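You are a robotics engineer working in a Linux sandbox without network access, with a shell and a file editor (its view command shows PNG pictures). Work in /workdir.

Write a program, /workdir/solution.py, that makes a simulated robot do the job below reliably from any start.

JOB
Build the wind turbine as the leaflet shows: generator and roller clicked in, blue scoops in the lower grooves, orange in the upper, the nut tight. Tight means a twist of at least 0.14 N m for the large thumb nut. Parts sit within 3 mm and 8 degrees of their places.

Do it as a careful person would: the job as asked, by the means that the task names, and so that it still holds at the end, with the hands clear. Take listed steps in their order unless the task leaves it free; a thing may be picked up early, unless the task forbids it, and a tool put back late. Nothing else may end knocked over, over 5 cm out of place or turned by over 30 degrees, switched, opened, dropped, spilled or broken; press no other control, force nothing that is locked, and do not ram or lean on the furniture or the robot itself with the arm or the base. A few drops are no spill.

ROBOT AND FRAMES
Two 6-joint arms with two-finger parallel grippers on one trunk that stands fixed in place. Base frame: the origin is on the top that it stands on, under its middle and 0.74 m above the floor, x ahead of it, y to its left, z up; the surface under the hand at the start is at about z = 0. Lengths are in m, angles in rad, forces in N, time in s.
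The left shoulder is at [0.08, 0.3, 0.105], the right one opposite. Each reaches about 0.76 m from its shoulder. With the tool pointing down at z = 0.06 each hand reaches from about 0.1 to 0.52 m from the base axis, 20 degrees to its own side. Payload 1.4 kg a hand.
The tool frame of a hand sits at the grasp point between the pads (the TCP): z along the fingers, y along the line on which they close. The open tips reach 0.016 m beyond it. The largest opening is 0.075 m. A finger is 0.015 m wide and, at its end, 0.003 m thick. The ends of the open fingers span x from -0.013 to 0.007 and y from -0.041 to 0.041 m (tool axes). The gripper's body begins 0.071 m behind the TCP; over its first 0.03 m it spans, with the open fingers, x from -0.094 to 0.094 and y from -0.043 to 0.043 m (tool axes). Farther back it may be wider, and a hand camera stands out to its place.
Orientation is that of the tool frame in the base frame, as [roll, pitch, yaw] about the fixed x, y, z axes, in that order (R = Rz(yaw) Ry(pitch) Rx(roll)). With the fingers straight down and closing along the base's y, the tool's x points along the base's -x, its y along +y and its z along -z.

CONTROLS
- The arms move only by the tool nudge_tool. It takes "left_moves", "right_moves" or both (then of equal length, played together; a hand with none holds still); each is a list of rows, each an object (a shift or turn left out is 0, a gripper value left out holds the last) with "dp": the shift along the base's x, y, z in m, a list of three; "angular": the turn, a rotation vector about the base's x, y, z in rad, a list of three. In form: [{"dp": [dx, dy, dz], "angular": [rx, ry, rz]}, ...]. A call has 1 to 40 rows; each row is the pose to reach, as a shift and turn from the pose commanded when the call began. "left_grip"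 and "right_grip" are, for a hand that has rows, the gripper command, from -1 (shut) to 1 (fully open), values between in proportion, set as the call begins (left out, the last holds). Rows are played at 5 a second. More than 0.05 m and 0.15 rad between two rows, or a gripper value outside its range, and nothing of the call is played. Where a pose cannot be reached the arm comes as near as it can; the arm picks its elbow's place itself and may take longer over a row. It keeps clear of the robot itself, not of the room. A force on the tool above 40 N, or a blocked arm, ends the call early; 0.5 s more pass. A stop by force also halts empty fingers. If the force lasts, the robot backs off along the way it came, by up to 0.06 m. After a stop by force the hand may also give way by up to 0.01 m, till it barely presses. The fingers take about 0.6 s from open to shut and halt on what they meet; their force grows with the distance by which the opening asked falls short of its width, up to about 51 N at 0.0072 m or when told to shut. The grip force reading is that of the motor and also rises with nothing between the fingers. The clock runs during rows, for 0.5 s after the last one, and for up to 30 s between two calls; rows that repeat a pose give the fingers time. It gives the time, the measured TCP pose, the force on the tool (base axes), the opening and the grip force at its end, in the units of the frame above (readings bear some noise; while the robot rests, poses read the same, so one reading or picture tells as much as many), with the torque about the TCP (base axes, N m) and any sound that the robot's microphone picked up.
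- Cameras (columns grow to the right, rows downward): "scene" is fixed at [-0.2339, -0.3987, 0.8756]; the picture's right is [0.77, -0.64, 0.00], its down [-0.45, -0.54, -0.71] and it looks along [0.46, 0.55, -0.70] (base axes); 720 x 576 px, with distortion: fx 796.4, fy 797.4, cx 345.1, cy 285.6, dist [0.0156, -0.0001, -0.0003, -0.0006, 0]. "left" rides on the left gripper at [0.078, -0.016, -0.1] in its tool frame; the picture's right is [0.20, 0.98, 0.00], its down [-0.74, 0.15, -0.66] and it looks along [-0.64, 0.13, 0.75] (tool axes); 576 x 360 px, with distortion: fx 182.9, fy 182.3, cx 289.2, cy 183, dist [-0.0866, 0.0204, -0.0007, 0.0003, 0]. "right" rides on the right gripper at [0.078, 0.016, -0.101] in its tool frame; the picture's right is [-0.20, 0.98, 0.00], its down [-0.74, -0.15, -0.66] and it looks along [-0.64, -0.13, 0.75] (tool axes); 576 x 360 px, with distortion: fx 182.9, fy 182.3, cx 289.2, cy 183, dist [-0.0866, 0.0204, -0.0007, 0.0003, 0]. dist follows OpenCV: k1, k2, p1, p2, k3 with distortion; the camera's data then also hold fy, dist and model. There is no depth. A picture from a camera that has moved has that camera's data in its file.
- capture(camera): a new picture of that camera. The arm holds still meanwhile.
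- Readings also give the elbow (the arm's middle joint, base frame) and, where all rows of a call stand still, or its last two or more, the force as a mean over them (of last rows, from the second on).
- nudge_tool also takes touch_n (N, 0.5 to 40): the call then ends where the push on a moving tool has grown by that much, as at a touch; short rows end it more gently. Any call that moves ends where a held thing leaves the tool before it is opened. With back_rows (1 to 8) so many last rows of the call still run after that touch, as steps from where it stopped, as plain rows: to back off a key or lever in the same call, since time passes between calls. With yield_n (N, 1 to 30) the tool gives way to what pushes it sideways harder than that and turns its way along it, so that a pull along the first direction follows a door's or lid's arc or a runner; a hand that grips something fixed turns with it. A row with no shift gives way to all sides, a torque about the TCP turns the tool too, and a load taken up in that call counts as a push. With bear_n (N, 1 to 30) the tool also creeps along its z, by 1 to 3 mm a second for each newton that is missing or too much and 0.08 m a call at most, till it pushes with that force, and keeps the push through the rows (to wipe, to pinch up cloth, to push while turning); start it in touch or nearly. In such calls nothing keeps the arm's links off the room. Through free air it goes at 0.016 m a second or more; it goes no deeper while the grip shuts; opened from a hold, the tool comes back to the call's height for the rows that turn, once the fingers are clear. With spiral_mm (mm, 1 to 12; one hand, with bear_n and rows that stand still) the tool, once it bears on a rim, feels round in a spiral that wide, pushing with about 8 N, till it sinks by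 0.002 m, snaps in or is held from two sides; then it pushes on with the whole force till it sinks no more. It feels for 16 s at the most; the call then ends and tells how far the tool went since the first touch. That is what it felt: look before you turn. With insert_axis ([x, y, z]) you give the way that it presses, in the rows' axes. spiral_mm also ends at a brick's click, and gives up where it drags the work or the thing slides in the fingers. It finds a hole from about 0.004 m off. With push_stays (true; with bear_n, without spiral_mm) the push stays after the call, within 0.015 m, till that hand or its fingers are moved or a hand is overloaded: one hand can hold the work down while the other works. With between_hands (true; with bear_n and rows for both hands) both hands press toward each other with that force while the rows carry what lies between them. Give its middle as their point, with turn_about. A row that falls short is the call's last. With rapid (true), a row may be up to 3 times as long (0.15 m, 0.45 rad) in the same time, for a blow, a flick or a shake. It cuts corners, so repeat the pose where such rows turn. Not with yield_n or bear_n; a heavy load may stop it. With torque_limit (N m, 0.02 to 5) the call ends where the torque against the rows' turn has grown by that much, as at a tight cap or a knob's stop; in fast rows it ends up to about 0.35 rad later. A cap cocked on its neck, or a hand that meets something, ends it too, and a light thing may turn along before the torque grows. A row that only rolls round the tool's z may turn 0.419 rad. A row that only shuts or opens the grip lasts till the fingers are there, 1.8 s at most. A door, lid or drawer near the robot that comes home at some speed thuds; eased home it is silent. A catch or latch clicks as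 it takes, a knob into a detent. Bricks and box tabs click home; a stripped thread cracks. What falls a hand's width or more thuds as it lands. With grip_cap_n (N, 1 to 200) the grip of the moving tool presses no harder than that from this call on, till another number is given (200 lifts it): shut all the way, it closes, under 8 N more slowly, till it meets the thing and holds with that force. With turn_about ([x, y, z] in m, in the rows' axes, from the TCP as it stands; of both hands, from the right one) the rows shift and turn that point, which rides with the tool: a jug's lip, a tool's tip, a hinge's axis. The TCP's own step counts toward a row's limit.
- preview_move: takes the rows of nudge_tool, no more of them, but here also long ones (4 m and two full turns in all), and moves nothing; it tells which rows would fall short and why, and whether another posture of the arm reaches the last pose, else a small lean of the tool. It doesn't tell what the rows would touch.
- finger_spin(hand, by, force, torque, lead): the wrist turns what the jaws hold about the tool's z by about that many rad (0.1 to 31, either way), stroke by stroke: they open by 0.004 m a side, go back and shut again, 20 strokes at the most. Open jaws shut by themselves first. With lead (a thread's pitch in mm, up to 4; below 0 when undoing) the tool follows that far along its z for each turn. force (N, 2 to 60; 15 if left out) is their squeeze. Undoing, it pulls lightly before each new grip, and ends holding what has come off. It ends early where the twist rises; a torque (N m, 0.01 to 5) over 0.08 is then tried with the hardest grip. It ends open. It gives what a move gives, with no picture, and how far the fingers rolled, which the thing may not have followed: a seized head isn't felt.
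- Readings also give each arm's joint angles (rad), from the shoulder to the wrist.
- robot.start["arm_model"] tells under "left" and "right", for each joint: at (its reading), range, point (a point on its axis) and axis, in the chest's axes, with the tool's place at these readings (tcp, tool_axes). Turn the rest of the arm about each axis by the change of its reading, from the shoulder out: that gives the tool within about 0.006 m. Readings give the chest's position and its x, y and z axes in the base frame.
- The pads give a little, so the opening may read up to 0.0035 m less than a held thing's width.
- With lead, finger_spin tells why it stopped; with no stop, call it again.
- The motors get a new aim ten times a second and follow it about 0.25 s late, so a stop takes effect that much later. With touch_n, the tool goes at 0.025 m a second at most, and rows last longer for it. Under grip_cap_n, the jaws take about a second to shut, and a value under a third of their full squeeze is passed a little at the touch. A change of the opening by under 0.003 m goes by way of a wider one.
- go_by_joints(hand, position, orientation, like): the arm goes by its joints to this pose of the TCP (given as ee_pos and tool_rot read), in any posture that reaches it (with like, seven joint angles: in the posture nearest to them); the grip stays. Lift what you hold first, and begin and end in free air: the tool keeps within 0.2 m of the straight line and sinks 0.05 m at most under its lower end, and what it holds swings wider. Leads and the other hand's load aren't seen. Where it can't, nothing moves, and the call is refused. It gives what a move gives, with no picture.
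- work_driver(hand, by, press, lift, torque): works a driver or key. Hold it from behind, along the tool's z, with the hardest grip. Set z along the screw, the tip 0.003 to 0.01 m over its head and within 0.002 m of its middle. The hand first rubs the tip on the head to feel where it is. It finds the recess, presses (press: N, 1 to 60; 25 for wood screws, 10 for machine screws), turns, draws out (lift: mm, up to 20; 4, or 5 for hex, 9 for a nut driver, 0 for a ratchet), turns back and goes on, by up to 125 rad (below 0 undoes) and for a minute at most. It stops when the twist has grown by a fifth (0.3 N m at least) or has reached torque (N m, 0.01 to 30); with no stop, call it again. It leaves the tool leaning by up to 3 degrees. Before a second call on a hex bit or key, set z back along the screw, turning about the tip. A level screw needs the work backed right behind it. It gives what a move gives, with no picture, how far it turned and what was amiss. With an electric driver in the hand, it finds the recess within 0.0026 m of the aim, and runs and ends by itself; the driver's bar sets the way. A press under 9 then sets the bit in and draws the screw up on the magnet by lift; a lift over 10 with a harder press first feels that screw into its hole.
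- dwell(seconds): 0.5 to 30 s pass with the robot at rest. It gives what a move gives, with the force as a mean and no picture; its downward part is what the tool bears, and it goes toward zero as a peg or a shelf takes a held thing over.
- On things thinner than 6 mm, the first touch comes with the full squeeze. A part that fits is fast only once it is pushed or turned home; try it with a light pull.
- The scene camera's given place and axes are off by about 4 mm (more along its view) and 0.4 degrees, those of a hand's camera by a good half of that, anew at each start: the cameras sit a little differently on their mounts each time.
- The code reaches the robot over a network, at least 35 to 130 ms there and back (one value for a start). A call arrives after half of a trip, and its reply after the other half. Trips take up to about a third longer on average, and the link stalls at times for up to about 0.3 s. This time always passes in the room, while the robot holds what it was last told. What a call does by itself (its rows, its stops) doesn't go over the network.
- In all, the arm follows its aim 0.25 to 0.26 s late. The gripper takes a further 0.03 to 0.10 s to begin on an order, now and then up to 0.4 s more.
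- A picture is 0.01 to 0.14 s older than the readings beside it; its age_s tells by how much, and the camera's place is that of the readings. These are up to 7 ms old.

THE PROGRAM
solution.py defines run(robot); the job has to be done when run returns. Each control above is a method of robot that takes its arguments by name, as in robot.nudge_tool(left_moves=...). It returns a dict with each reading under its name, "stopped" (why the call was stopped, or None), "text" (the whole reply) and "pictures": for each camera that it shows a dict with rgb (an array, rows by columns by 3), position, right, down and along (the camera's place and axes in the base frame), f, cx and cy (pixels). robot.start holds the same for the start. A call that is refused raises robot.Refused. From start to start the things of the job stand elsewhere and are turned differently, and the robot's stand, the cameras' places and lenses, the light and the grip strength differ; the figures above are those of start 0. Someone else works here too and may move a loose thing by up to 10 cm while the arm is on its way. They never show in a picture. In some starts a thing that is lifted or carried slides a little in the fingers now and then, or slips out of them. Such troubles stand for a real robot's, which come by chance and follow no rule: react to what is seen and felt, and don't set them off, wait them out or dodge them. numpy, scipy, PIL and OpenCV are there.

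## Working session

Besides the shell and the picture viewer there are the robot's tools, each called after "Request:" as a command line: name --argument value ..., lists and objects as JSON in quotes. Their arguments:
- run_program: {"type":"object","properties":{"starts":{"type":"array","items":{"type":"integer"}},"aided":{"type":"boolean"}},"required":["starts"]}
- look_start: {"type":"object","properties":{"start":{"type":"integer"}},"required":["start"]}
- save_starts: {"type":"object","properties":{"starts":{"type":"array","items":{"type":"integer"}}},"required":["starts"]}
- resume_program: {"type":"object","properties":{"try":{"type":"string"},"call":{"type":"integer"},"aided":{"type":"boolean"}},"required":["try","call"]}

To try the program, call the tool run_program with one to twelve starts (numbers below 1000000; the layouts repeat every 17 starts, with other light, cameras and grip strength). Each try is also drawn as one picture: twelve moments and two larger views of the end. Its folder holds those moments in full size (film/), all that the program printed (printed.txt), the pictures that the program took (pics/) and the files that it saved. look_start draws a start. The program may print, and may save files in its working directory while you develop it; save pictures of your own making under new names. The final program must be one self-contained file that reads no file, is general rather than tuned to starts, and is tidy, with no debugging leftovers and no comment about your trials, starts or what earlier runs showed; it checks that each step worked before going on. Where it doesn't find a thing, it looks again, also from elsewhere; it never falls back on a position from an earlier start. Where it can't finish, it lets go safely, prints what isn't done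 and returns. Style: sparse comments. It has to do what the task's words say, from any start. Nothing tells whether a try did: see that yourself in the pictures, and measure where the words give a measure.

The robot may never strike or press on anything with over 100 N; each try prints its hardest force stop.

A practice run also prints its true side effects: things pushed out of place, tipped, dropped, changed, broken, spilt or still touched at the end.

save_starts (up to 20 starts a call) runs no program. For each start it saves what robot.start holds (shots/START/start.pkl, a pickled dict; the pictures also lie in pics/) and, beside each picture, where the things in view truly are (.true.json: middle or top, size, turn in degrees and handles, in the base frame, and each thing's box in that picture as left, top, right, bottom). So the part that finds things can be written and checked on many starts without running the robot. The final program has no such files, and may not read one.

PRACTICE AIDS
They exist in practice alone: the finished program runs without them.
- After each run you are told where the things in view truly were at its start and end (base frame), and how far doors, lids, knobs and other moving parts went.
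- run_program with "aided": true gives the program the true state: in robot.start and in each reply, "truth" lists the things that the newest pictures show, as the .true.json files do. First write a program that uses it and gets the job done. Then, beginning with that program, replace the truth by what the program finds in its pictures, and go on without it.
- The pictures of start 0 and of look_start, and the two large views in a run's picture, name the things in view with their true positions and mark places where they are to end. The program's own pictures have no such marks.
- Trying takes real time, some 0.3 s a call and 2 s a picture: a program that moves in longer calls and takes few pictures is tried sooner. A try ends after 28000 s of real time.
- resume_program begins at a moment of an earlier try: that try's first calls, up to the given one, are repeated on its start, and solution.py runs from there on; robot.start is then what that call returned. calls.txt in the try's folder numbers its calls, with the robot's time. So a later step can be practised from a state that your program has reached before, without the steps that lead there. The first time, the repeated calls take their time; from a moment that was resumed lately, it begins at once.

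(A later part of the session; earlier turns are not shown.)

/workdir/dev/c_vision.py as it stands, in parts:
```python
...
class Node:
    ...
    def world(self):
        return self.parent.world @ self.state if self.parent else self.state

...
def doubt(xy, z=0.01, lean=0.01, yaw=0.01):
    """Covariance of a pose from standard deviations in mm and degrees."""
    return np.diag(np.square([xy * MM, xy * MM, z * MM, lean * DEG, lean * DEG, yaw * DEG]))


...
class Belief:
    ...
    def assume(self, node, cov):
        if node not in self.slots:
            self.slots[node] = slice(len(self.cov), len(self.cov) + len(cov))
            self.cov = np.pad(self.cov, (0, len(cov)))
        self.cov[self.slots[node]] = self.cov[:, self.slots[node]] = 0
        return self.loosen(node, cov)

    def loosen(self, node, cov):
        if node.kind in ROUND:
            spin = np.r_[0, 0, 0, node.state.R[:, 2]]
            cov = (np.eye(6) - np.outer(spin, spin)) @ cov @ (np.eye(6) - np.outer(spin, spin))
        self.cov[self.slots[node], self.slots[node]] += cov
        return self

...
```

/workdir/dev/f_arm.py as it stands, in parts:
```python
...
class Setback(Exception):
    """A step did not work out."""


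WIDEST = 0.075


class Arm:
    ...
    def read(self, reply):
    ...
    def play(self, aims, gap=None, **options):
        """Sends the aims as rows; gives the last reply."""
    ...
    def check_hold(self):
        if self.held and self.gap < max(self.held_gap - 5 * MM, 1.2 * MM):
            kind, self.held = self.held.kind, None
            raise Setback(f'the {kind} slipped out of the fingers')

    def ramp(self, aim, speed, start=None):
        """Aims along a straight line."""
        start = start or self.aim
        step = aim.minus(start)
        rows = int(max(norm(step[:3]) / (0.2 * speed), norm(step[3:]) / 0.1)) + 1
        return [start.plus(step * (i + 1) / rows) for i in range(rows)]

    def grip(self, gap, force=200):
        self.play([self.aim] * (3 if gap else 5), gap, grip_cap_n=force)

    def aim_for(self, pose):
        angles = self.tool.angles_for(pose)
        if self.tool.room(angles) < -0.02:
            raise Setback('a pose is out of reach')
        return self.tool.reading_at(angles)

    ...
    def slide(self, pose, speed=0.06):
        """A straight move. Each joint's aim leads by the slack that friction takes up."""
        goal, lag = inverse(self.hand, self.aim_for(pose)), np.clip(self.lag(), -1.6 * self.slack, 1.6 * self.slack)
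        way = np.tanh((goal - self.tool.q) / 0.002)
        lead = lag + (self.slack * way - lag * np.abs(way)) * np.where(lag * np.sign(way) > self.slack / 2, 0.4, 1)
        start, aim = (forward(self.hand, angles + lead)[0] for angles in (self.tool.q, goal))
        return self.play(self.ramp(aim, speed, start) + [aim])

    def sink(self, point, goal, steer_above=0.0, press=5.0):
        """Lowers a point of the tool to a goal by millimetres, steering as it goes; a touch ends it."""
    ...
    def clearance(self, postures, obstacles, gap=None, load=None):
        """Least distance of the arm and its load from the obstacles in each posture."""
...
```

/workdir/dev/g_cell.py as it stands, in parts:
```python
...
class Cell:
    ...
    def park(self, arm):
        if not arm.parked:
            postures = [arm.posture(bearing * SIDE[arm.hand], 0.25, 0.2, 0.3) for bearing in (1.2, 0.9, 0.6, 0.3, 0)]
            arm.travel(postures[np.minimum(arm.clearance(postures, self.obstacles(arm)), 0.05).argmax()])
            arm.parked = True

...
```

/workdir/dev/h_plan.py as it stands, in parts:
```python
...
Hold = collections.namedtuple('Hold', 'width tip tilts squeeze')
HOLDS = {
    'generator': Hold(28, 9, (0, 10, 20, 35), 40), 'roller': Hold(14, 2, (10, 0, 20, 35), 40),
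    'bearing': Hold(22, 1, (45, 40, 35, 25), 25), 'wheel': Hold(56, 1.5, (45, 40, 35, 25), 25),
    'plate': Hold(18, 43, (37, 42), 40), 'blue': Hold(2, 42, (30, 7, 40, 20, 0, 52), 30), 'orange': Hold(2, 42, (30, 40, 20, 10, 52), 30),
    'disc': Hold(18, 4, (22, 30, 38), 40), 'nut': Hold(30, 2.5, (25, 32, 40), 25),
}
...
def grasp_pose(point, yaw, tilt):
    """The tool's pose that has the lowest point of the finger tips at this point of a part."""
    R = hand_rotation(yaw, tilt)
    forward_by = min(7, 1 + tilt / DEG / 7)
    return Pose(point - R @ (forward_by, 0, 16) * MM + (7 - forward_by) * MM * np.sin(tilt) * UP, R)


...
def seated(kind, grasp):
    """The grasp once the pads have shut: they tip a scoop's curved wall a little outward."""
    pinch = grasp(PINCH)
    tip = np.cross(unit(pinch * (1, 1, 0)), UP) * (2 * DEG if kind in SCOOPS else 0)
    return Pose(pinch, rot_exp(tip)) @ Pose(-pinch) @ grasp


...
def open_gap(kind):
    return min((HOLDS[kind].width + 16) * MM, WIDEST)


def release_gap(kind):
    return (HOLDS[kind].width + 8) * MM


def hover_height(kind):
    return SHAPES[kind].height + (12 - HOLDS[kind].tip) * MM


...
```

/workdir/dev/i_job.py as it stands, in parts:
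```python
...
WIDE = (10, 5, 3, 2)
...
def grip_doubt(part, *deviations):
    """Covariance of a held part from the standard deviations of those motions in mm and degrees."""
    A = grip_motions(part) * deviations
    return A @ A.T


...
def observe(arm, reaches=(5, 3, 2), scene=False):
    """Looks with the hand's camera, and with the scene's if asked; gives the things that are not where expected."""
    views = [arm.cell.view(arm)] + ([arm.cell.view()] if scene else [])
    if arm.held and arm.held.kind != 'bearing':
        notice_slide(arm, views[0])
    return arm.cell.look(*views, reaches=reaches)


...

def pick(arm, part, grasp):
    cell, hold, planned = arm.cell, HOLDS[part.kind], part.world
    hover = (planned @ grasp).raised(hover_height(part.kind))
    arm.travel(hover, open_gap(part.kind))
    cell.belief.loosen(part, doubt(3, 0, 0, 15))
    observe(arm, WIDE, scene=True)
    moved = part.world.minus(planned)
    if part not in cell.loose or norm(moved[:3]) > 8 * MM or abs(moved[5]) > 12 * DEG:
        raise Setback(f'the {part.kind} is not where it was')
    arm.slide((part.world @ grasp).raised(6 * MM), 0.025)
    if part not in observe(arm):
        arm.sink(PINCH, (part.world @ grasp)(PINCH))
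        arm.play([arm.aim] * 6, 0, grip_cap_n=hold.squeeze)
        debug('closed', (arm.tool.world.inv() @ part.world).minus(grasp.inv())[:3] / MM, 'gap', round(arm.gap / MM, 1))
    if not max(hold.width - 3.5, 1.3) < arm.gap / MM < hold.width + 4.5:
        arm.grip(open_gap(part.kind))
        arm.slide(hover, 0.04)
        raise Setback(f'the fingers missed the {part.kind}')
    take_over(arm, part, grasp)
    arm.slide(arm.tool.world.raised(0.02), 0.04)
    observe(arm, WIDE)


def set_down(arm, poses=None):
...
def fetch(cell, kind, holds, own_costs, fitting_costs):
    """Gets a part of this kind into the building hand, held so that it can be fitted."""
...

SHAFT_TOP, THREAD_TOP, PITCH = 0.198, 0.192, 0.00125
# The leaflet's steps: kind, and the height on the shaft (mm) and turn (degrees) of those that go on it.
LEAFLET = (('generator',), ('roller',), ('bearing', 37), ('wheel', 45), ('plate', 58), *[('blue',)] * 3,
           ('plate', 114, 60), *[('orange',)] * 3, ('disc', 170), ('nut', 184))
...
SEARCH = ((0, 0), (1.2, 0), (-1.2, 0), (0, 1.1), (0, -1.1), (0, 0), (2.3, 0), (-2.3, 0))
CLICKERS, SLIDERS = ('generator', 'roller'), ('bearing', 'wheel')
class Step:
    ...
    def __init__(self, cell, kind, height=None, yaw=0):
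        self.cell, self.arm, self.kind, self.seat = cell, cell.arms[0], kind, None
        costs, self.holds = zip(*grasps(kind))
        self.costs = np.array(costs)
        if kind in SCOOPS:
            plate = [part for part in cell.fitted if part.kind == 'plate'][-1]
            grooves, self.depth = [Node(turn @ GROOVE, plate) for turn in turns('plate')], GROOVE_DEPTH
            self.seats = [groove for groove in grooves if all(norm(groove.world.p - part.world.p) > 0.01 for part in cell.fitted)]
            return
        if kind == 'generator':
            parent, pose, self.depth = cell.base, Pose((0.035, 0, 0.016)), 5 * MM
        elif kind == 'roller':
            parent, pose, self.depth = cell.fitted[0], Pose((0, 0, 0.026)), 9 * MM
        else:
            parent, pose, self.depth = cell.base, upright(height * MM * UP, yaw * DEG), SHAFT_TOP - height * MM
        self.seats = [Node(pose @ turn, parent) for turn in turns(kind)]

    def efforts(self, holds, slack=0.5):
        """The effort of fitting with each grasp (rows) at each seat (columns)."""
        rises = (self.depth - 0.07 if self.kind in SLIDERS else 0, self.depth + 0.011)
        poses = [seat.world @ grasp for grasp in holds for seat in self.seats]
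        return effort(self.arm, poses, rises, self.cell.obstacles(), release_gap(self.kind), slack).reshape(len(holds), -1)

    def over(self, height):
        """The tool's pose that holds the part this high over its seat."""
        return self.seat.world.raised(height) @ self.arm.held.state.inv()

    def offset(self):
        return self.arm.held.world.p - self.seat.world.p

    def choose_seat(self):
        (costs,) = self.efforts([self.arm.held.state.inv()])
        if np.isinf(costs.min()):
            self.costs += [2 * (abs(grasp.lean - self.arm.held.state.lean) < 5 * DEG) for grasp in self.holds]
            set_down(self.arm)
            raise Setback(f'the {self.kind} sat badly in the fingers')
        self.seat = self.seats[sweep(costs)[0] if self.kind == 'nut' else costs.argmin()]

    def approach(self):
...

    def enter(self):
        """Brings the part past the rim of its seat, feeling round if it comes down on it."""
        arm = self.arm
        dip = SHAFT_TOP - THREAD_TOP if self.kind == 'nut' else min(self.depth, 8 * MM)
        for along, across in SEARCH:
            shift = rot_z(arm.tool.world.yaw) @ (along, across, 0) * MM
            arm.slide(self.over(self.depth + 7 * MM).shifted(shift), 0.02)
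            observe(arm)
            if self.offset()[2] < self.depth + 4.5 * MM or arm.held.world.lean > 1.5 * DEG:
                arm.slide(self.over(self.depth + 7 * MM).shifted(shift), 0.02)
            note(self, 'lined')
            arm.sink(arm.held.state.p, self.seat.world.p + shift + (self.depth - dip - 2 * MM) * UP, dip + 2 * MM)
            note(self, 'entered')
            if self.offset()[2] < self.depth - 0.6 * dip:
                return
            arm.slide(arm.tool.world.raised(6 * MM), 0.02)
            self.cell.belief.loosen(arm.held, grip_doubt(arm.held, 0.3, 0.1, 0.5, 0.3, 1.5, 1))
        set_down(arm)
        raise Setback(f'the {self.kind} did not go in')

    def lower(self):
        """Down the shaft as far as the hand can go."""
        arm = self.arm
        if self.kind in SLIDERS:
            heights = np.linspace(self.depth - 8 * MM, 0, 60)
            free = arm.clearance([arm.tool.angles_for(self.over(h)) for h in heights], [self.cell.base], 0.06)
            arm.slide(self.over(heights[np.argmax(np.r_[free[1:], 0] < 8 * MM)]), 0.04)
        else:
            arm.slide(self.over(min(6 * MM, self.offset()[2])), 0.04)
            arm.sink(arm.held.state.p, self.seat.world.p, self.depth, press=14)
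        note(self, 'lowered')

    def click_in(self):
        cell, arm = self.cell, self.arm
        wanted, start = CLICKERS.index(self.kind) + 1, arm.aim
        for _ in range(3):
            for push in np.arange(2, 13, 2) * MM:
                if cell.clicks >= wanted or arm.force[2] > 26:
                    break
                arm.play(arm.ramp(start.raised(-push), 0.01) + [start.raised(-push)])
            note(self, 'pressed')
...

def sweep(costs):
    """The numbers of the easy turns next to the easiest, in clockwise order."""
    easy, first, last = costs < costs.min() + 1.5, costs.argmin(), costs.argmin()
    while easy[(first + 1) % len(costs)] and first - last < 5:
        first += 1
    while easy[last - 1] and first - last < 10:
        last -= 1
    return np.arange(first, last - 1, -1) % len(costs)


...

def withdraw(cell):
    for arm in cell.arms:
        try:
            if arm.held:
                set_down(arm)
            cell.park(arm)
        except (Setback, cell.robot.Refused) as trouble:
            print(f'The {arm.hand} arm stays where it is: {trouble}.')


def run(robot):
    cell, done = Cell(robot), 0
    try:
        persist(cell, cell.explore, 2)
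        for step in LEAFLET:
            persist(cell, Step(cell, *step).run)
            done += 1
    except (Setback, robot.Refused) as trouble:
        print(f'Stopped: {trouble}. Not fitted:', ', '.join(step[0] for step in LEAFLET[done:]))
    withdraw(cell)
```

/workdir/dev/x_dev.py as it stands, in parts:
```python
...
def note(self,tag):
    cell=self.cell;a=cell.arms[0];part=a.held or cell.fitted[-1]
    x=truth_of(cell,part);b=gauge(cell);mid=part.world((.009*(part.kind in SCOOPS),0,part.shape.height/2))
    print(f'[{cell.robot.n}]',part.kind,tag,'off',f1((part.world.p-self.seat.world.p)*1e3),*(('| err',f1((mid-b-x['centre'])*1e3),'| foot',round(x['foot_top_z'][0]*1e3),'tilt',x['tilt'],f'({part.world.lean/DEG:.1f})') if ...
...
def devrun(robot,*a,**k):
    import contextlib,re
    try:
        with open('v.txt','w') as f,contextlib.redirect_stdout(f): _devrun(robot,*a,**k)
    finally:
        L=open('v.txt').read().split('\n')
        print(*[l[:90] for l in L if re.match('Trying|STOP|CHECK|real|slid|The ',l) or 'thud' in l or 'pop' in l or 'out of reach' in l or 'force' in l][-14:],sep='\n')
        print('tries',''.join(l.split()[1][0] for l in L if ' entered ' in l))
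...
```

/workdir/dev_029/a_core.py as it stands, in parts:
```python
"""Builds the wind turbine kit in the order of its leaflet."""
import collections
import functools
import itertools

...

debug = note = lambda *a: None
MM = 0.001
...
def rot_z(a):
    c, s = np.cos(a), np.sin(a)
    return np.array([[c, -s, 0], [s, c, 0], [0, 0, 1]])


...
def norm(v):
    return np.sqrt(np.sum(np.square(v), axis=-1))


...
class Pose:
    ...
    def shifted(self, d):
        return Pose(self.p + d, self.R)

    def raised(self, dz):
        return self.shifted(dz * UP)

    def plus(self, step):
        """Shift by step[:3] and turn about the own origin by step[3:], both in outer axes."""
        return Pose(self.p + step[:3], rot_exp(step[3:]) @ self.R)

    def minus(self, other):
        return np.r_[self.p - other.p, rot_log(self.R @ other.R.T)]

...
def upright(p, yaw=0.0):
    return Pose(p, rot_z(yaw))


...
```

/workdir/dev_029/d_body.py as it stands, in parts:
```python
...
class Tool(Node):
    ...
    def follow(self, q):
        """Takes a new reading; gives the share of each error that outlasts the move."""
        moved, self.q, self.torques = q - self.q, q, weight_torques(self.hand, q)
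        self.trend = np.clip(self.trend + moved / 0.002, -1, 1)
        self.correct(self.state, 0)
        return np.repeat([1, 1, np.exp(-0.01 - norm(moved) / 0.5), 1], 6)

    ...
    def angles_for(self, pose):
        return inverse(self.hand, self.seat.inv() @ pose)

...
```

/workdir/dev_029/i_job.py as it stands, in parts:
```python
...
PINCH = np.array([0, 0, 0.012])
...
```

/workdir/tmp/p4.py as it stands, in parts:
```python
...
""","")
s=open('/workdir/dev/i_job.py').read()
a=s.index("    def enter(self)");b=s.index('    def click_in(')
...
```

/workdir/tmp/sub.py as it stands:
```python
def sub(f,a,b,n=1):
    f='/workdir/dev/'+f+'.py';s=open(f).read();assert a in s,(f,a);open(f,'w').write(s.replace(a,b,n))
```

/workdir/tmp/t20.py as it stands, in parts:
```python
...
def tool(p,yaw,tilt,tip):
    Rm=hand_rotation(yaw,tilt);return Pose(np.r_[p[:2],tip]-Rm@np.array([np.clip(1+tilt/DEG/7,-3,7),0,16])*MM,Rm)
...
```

```bash
cd /workdir && cp -r dev dev_035 && PYTHONPATH=tmp python3 - <<'EOF'
from sub import sub
import re
sub('f_arm','''    """A step did not work out."""
''','''    """A step did not work out."""


class Slipped(Setback):
    """A part has left the fingers."""
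''')
sub('f_arm',"raise Setback(f'the {kind} slipped","raise Slipped(f'the {kind} slipped")
sub('h_plan',"Hold(28, 9,","Hold(28, 12,")
sub('i_job',"arm.sink(PINCH, (part.world @ grasp)(PINCH))","arm.sink(PINCH, (part.world @ grasp)(PINCH) + 0.6 * MM * UP)")
s=open('dev/i_job.py').read()
a=s.index('    def enter(self):');b=s.index('def sweep(costs):')
s=s[:a]+'''    def enter(self):
        """Brings the part past the rim of its seat, feeling round if it comes down on it."""
        arm = self.arm
        dip = SHAFT_TOP - THREAD_TOP if self.kind == 'nut' else min(self.depth, 8 * MM)
        for along, across in SEARCH:
            shift = rot_z(arm.tool.world.yaw) @ (along, across, 0) * MM
            arm.slide(self.over(self.depth + 7 * MM).shifted(shift), 0.02)
            observe(arm)
            if self.offset()[2] < self.depth + 4.5 * MM or arm.held.world.lean > 1.5 * DEG:
                arm.slide(self.over(self.depth + 7 * MM).shifted(shift), 0.02)
            note(self, 'lined')
            arm.sink(arm.held.state.p, self.seat.world.p + shift + (self.depth - dip - 2 * MM) * UP, dip + 2 * MM)
            note(self, 'entered')
            if self.offset()[2] < self.depth - 0.6 * dip or self.clicked():
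                return
            arm.slide(arm.tool.world.raised(6 * MM), 0.02)
            self.cell.belief.loosen(arm.held, grip_doubt(arm.held, 0.3, 0.1, 0.5, 0.3, 1.5, 1))
        set_down(arm)
        raise Setback(f'the {self.kind} did not go in')

    def lower(self):
        """Down the shaft as far as the hand can go."""
        arm = self.arm
        if self.kind in SLIDERS:
            heights = np.linspace(self.depth - 8 * MM, 0, 60)
            free = arm.clearance([arm.tool.angles_for(self.over(h)) for h in heights], [self.cell.base], 0.06)
            arm.slide(self.over(heights[np.argmax(np.r_[free[1:], 0] < 8 * MM)]), 0.04)
        else:
            arm.slide(self.over(min(6 * MM, self.offset()[2])), 0.04)
            arm.sink(arm.held.state.p, self.seat.world.p, self.depth, press=14)
        note(self, 'lowered')

    def place(self):
        """Fetches the part and leaves it in its seat."""
        cell, arm = self.cell, self.arm
        if not arm.held:
            fitting = self.efforts([seated(self.kind, grasp) for grasp in self.holds], 1.5).min(1)
            fetch(cell, self.kind, self.holds, self.costs, fitting)
        self.choose_seat()
        self.approach()
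        self.part, self.threaded = arm.held, False
        # A part that slips out this close over its seat mostly drops into it; the next look tells.
        with contextlib.suppress(Slipped):
            self.enter()
            if self.kind == 'nut':
                arm.play(self.stroke(arm.held.state.inv()))
            elif self.kind not in CLICKERS + SCOOPS:
                self.threaded = True
                self.lower()
        rest = THREAD_TOP - self.seat.state.p[2] if self.kind == 'nut' else 0
        self.part.state, self.part.parent, arm.held = self.seat.state.raised(rest), self.seat.parent, None
        cell.fitted.append(self.part)
        cell.belief.assume(self.part, self.play_in_seat())
        arm.grip(release_gap(self.kind))

    def play_in_seat(self):
        return doubt(0.4, 1.5, 2, 5) if self.kind in SCOOPS else doubt(0.2, 1.5, 0.3, 5)

    def clicked(self):
        return self.kind in CLICKERS and self.cell.clicks > CLICKERS.index(self.kind)

    def regrip(self, squeeze):
        """Shuts the fingers on the placed part, if it is there."""
        self.arm.grip(0, squeeze)
        if not between_pads(self.arm, self.kind):
            self.arm.grip(open_gap(self.kind))
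            self.arm.slide(self.arm.tool.world.raised(0.03), 0.03)
            self.disown()

    def disown(self):
        """Counts the part as loose again, so that it is sought and taken anew."""
        cell, part = self.cell, self.part
        part.state, part.parent = part.world, None
        cell.fitted.remove(part)
        cell.loose.append(part)
        cell.belief.assume(part, doubt(2, 3, 2, 8))
        observe(self.arm, WIDE, scene=True)
        raise Setback(f'the {self.kind} is not in its seat')

    def click_in(self):
        """Presses the part till it clicks, taking it a little higher each time."""
        arm = self.arm
        for _ in range(3):
            if self.clicked():
                return
            arm.slide(arm.tool.world.raised(2 * MM), 0.01)
            self.regrip(HOLDS[self.kind].squeeze)
            start = arm.aim
            for push in np.arange(2, 15, 2) * MM:
                if not self.clicked() and arm.force[2] < 26:
                    arm.play(arm.ramp(start.raised(-push), 0.01) + [start.raised(-push)])
            note(self, 'pressed')
            arm.play([arm.aim] + arm.ramp(start, 0.02) + [start], release_gap(self.kind))

    def stroke(self, grasp):
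        """Aims that turn the nut clockwise as far as the arm can follow."""
        seats = [self.seats[i] for i in sweep(self.efforts([grasp])[0])]
        yaws = np.unwrap([seat.world.yaw for seat in seats])
        axis = np.r_[self.seat.world.p[:2], self.part.world.p[2] - MM]
        return [self.arm.aim_for(upright(axis, yaw) @ grasp) for yaw in np.arange(yaws[0], yaws[-1] - 0.05, -0.13)]

    def screw_on(self):
        """Runs the nut down stroke by stroke and tightens it. Free strokes show the joints' own friction."""
        arm, nut, idle, firm = self.arm, self.part, [IDLE_TWIST], False
        for count in range(70):
            aims = self.stroke(grasp_pose(2 * MM * UP, 0, 35 * DEG))
            arm.play([arm.aim] * 2 + arm.ramp(min(aims, key=lambda aim: norm(aim.minus(arm.aim))), 0.05), 0.042)
            if self.tight:
                return
            arm.play([aim for aim in aims[::-1] if aim.minus(arm.aim)[5] > 0] + aims[:1])
            if firm or count % 5 == 0:
                self.cell.belief.loosen(nut, doubt(0, 1, 0, 0))
                observe(arm)
                note(self, 'stroke')
            self.regrip(40 if firm else 25)
            if firm:
                self.tight = self.tighten(aims, np.median(idle))
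            else:
                firm = bool(arm.play(aims, torque_limit=0.15)['stopped']) or arm.torque[2] > np.median(idle) + 0.12
                idle.append(arm.torque[2])
                nut.state = nut.state.raised(-PITCH * 0.13 * (len(aims) - 1) / (2 * np.pi))
        arm.grip(0.042)
        raise Setback('the nut did not get tight')

    def tighten(self, aims, idle):
        """Turns on in small steps till the twist, less the joints' own friction, is well over what is asked."""
        for before, after in zip(aims, aims[1:]):
            for share in (1 / 3, 2 / 3, 1):
                if self.arm.play([before.plus(share * after.minus(before))])['stopped']:
                    return False
                debug('twist', self.arm.torque[2], idle)
                if self.arm.torque[2] > idle + TIGHT_TWIST:
                    return True
        return False

    def check(self):
        """Draws the hand back and makes sure that the part shows in its seat."""
        arm, part = self.arm, self.part
        for rise in (hover_height(self.kind), 0.02):
            arm.slide(arm.tool.world.raised(rise), 0.03)
            odd = observe(arm, scene=True)
            off = part.state.minus(self.seat.state)
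            debug('let go', part.kind, part in odd, off / np.repeat([MM, DEG], 3))
            shows = part not in odd and norm(off[:3]) < 2.5 * MM and norm(off[3:5]) < 7 * DEG
            if self.clicked() if self.kind in CLICKERS else shows:
                return
            self.cell.belief.assume(part, self.play_in_seat())
        debug('CHECK FAILED')
        if self.threaded or self.tight:
            part.state = self.seat.state
            print(f'The {self.kind} is on the shaft, but could not be seen to sit at its height.')
        else:
            self.disown()

    def run(self):
        if self.part not in self.cell.fitted:
            self.place()
        if self.kind == 'nut':
            self.screw_on()
        elif self.kind in CLICKERS:
            self.click_in()
        self.check()


'''+s[b:]
s=s.replace("self.cell, self.arm, self.kind, self.seat = cell, cell.arms[0], kind, None\n","self.cell, self.arm, self.kind = cell, cell.arms[0], kind\n        self.seat, self.part, self.threaded, self.tight = None, None, False, False\n")
s=s.replace("0.198, 0.192, 0.00125\n","0.198, 0.192, 0.00125\nIDLE_TWIST, TIGHT_TWIST = 0.1, 0.33\n")
s=s.replace('''    if not max(hold.width - 3.5, 1.3) < arm.gap / MM < hold.width + 4.5:
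''','''    if not between_pads(arm, part.kind):
''')
s=s.replace('''def pick(arm, part, grasp):''','''def between_pads(arm, kind):
    return max(HOLDS[kind].width - 3.5, 1.3) < arm.gap / MM < HOLDS[kind].width + 4.5


def pick(arm, part, grasp):''')
a=s.index('def withdraw(cell):');b=s.index('def run(robot):')
s=s[:a]+'''def withdraw(cell):
    """Empties the hands, on a free spot or else on whatever is below, and takes them away."""
    for arm in cell.arms:
        with contextlib.suppress(Setback, cell.robot.Refused):
            if arm.held:
                set_down(arm)
        try:
            if arm.held:
                arm.play(arm.ramp(arm.aim.raised(-arm.held.world.p[2]), 0.025), touch_n=8)
                kind, arm.held = arm.held.kind, None
                arm.grip(open_gap(kind))
            cell.park(arm)
        except (Setback, cell.robot.Refused) as trouble:
            print(f'The {arm.hand} arm stays where it is: {trouble}.')


'''+s[b:]
open('dev/i_job.py','w').write(s)
sub('a_core','import collections\n','import collections\nimport contextlib\n')
EOF
cat > build.py <<'EOF'
"""Joins the layers into one file without the debugging lines."""
import re,sys,ast,glob
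src=''
for f in sorted(glob.glob('/workdir/dev/[a-i]_*.py')):
    src+=re.sub(r'^from [a-i]_\w+ import \*\n','',open(f).read())
L=[l for l in src.split('\n') if not re.match(r'\s*(debug|note)\(',l) and not l.startswith('debug = note')]
out=[]
ind=lambda l:len(l)-len(l.lstrip())
for i,l in enumerate(L):
    if l.rstrip().endswith(':') and l.strip().startswith('if ') and (not L[i+1].strip() or ind(L[i+1])<=ind(l)): sys.exit('empty if: '+l)
    out.append(l)
src='\n'.join(out);ast.parse(src)
assert 'debug' not in src and 'note(' not in src
open(sys.argv[1] if len(sys.argv)>1 else '/workdir/solution.py','w').write(src);print(len(out),'lines; longest',max(map(len,out)))
EOF
cat > stub.py <<'EOF'
import sys
sys.path.insert(0, '/workdir/dev')
from x_dev import devrun
def run(robot):
    devrun(robot)
EOF
PYTHONPATH=tmp python3 - <<'EOF'
from sub import sub
sub('i_job',"""        if arm.held in observe(arm, (8, 4, 2), scene=True):
            debug('held part is odd')
""","""        observe(arm, (8, 4, 2), scene=True)
""")
sub('x_fake',".6*(s.turn>6)",".6*(s.turn>12)")
EOF
python3 build.py tmp/built.py && python3 -c "import solution"
```

```text
1835 lines; longest 146
```

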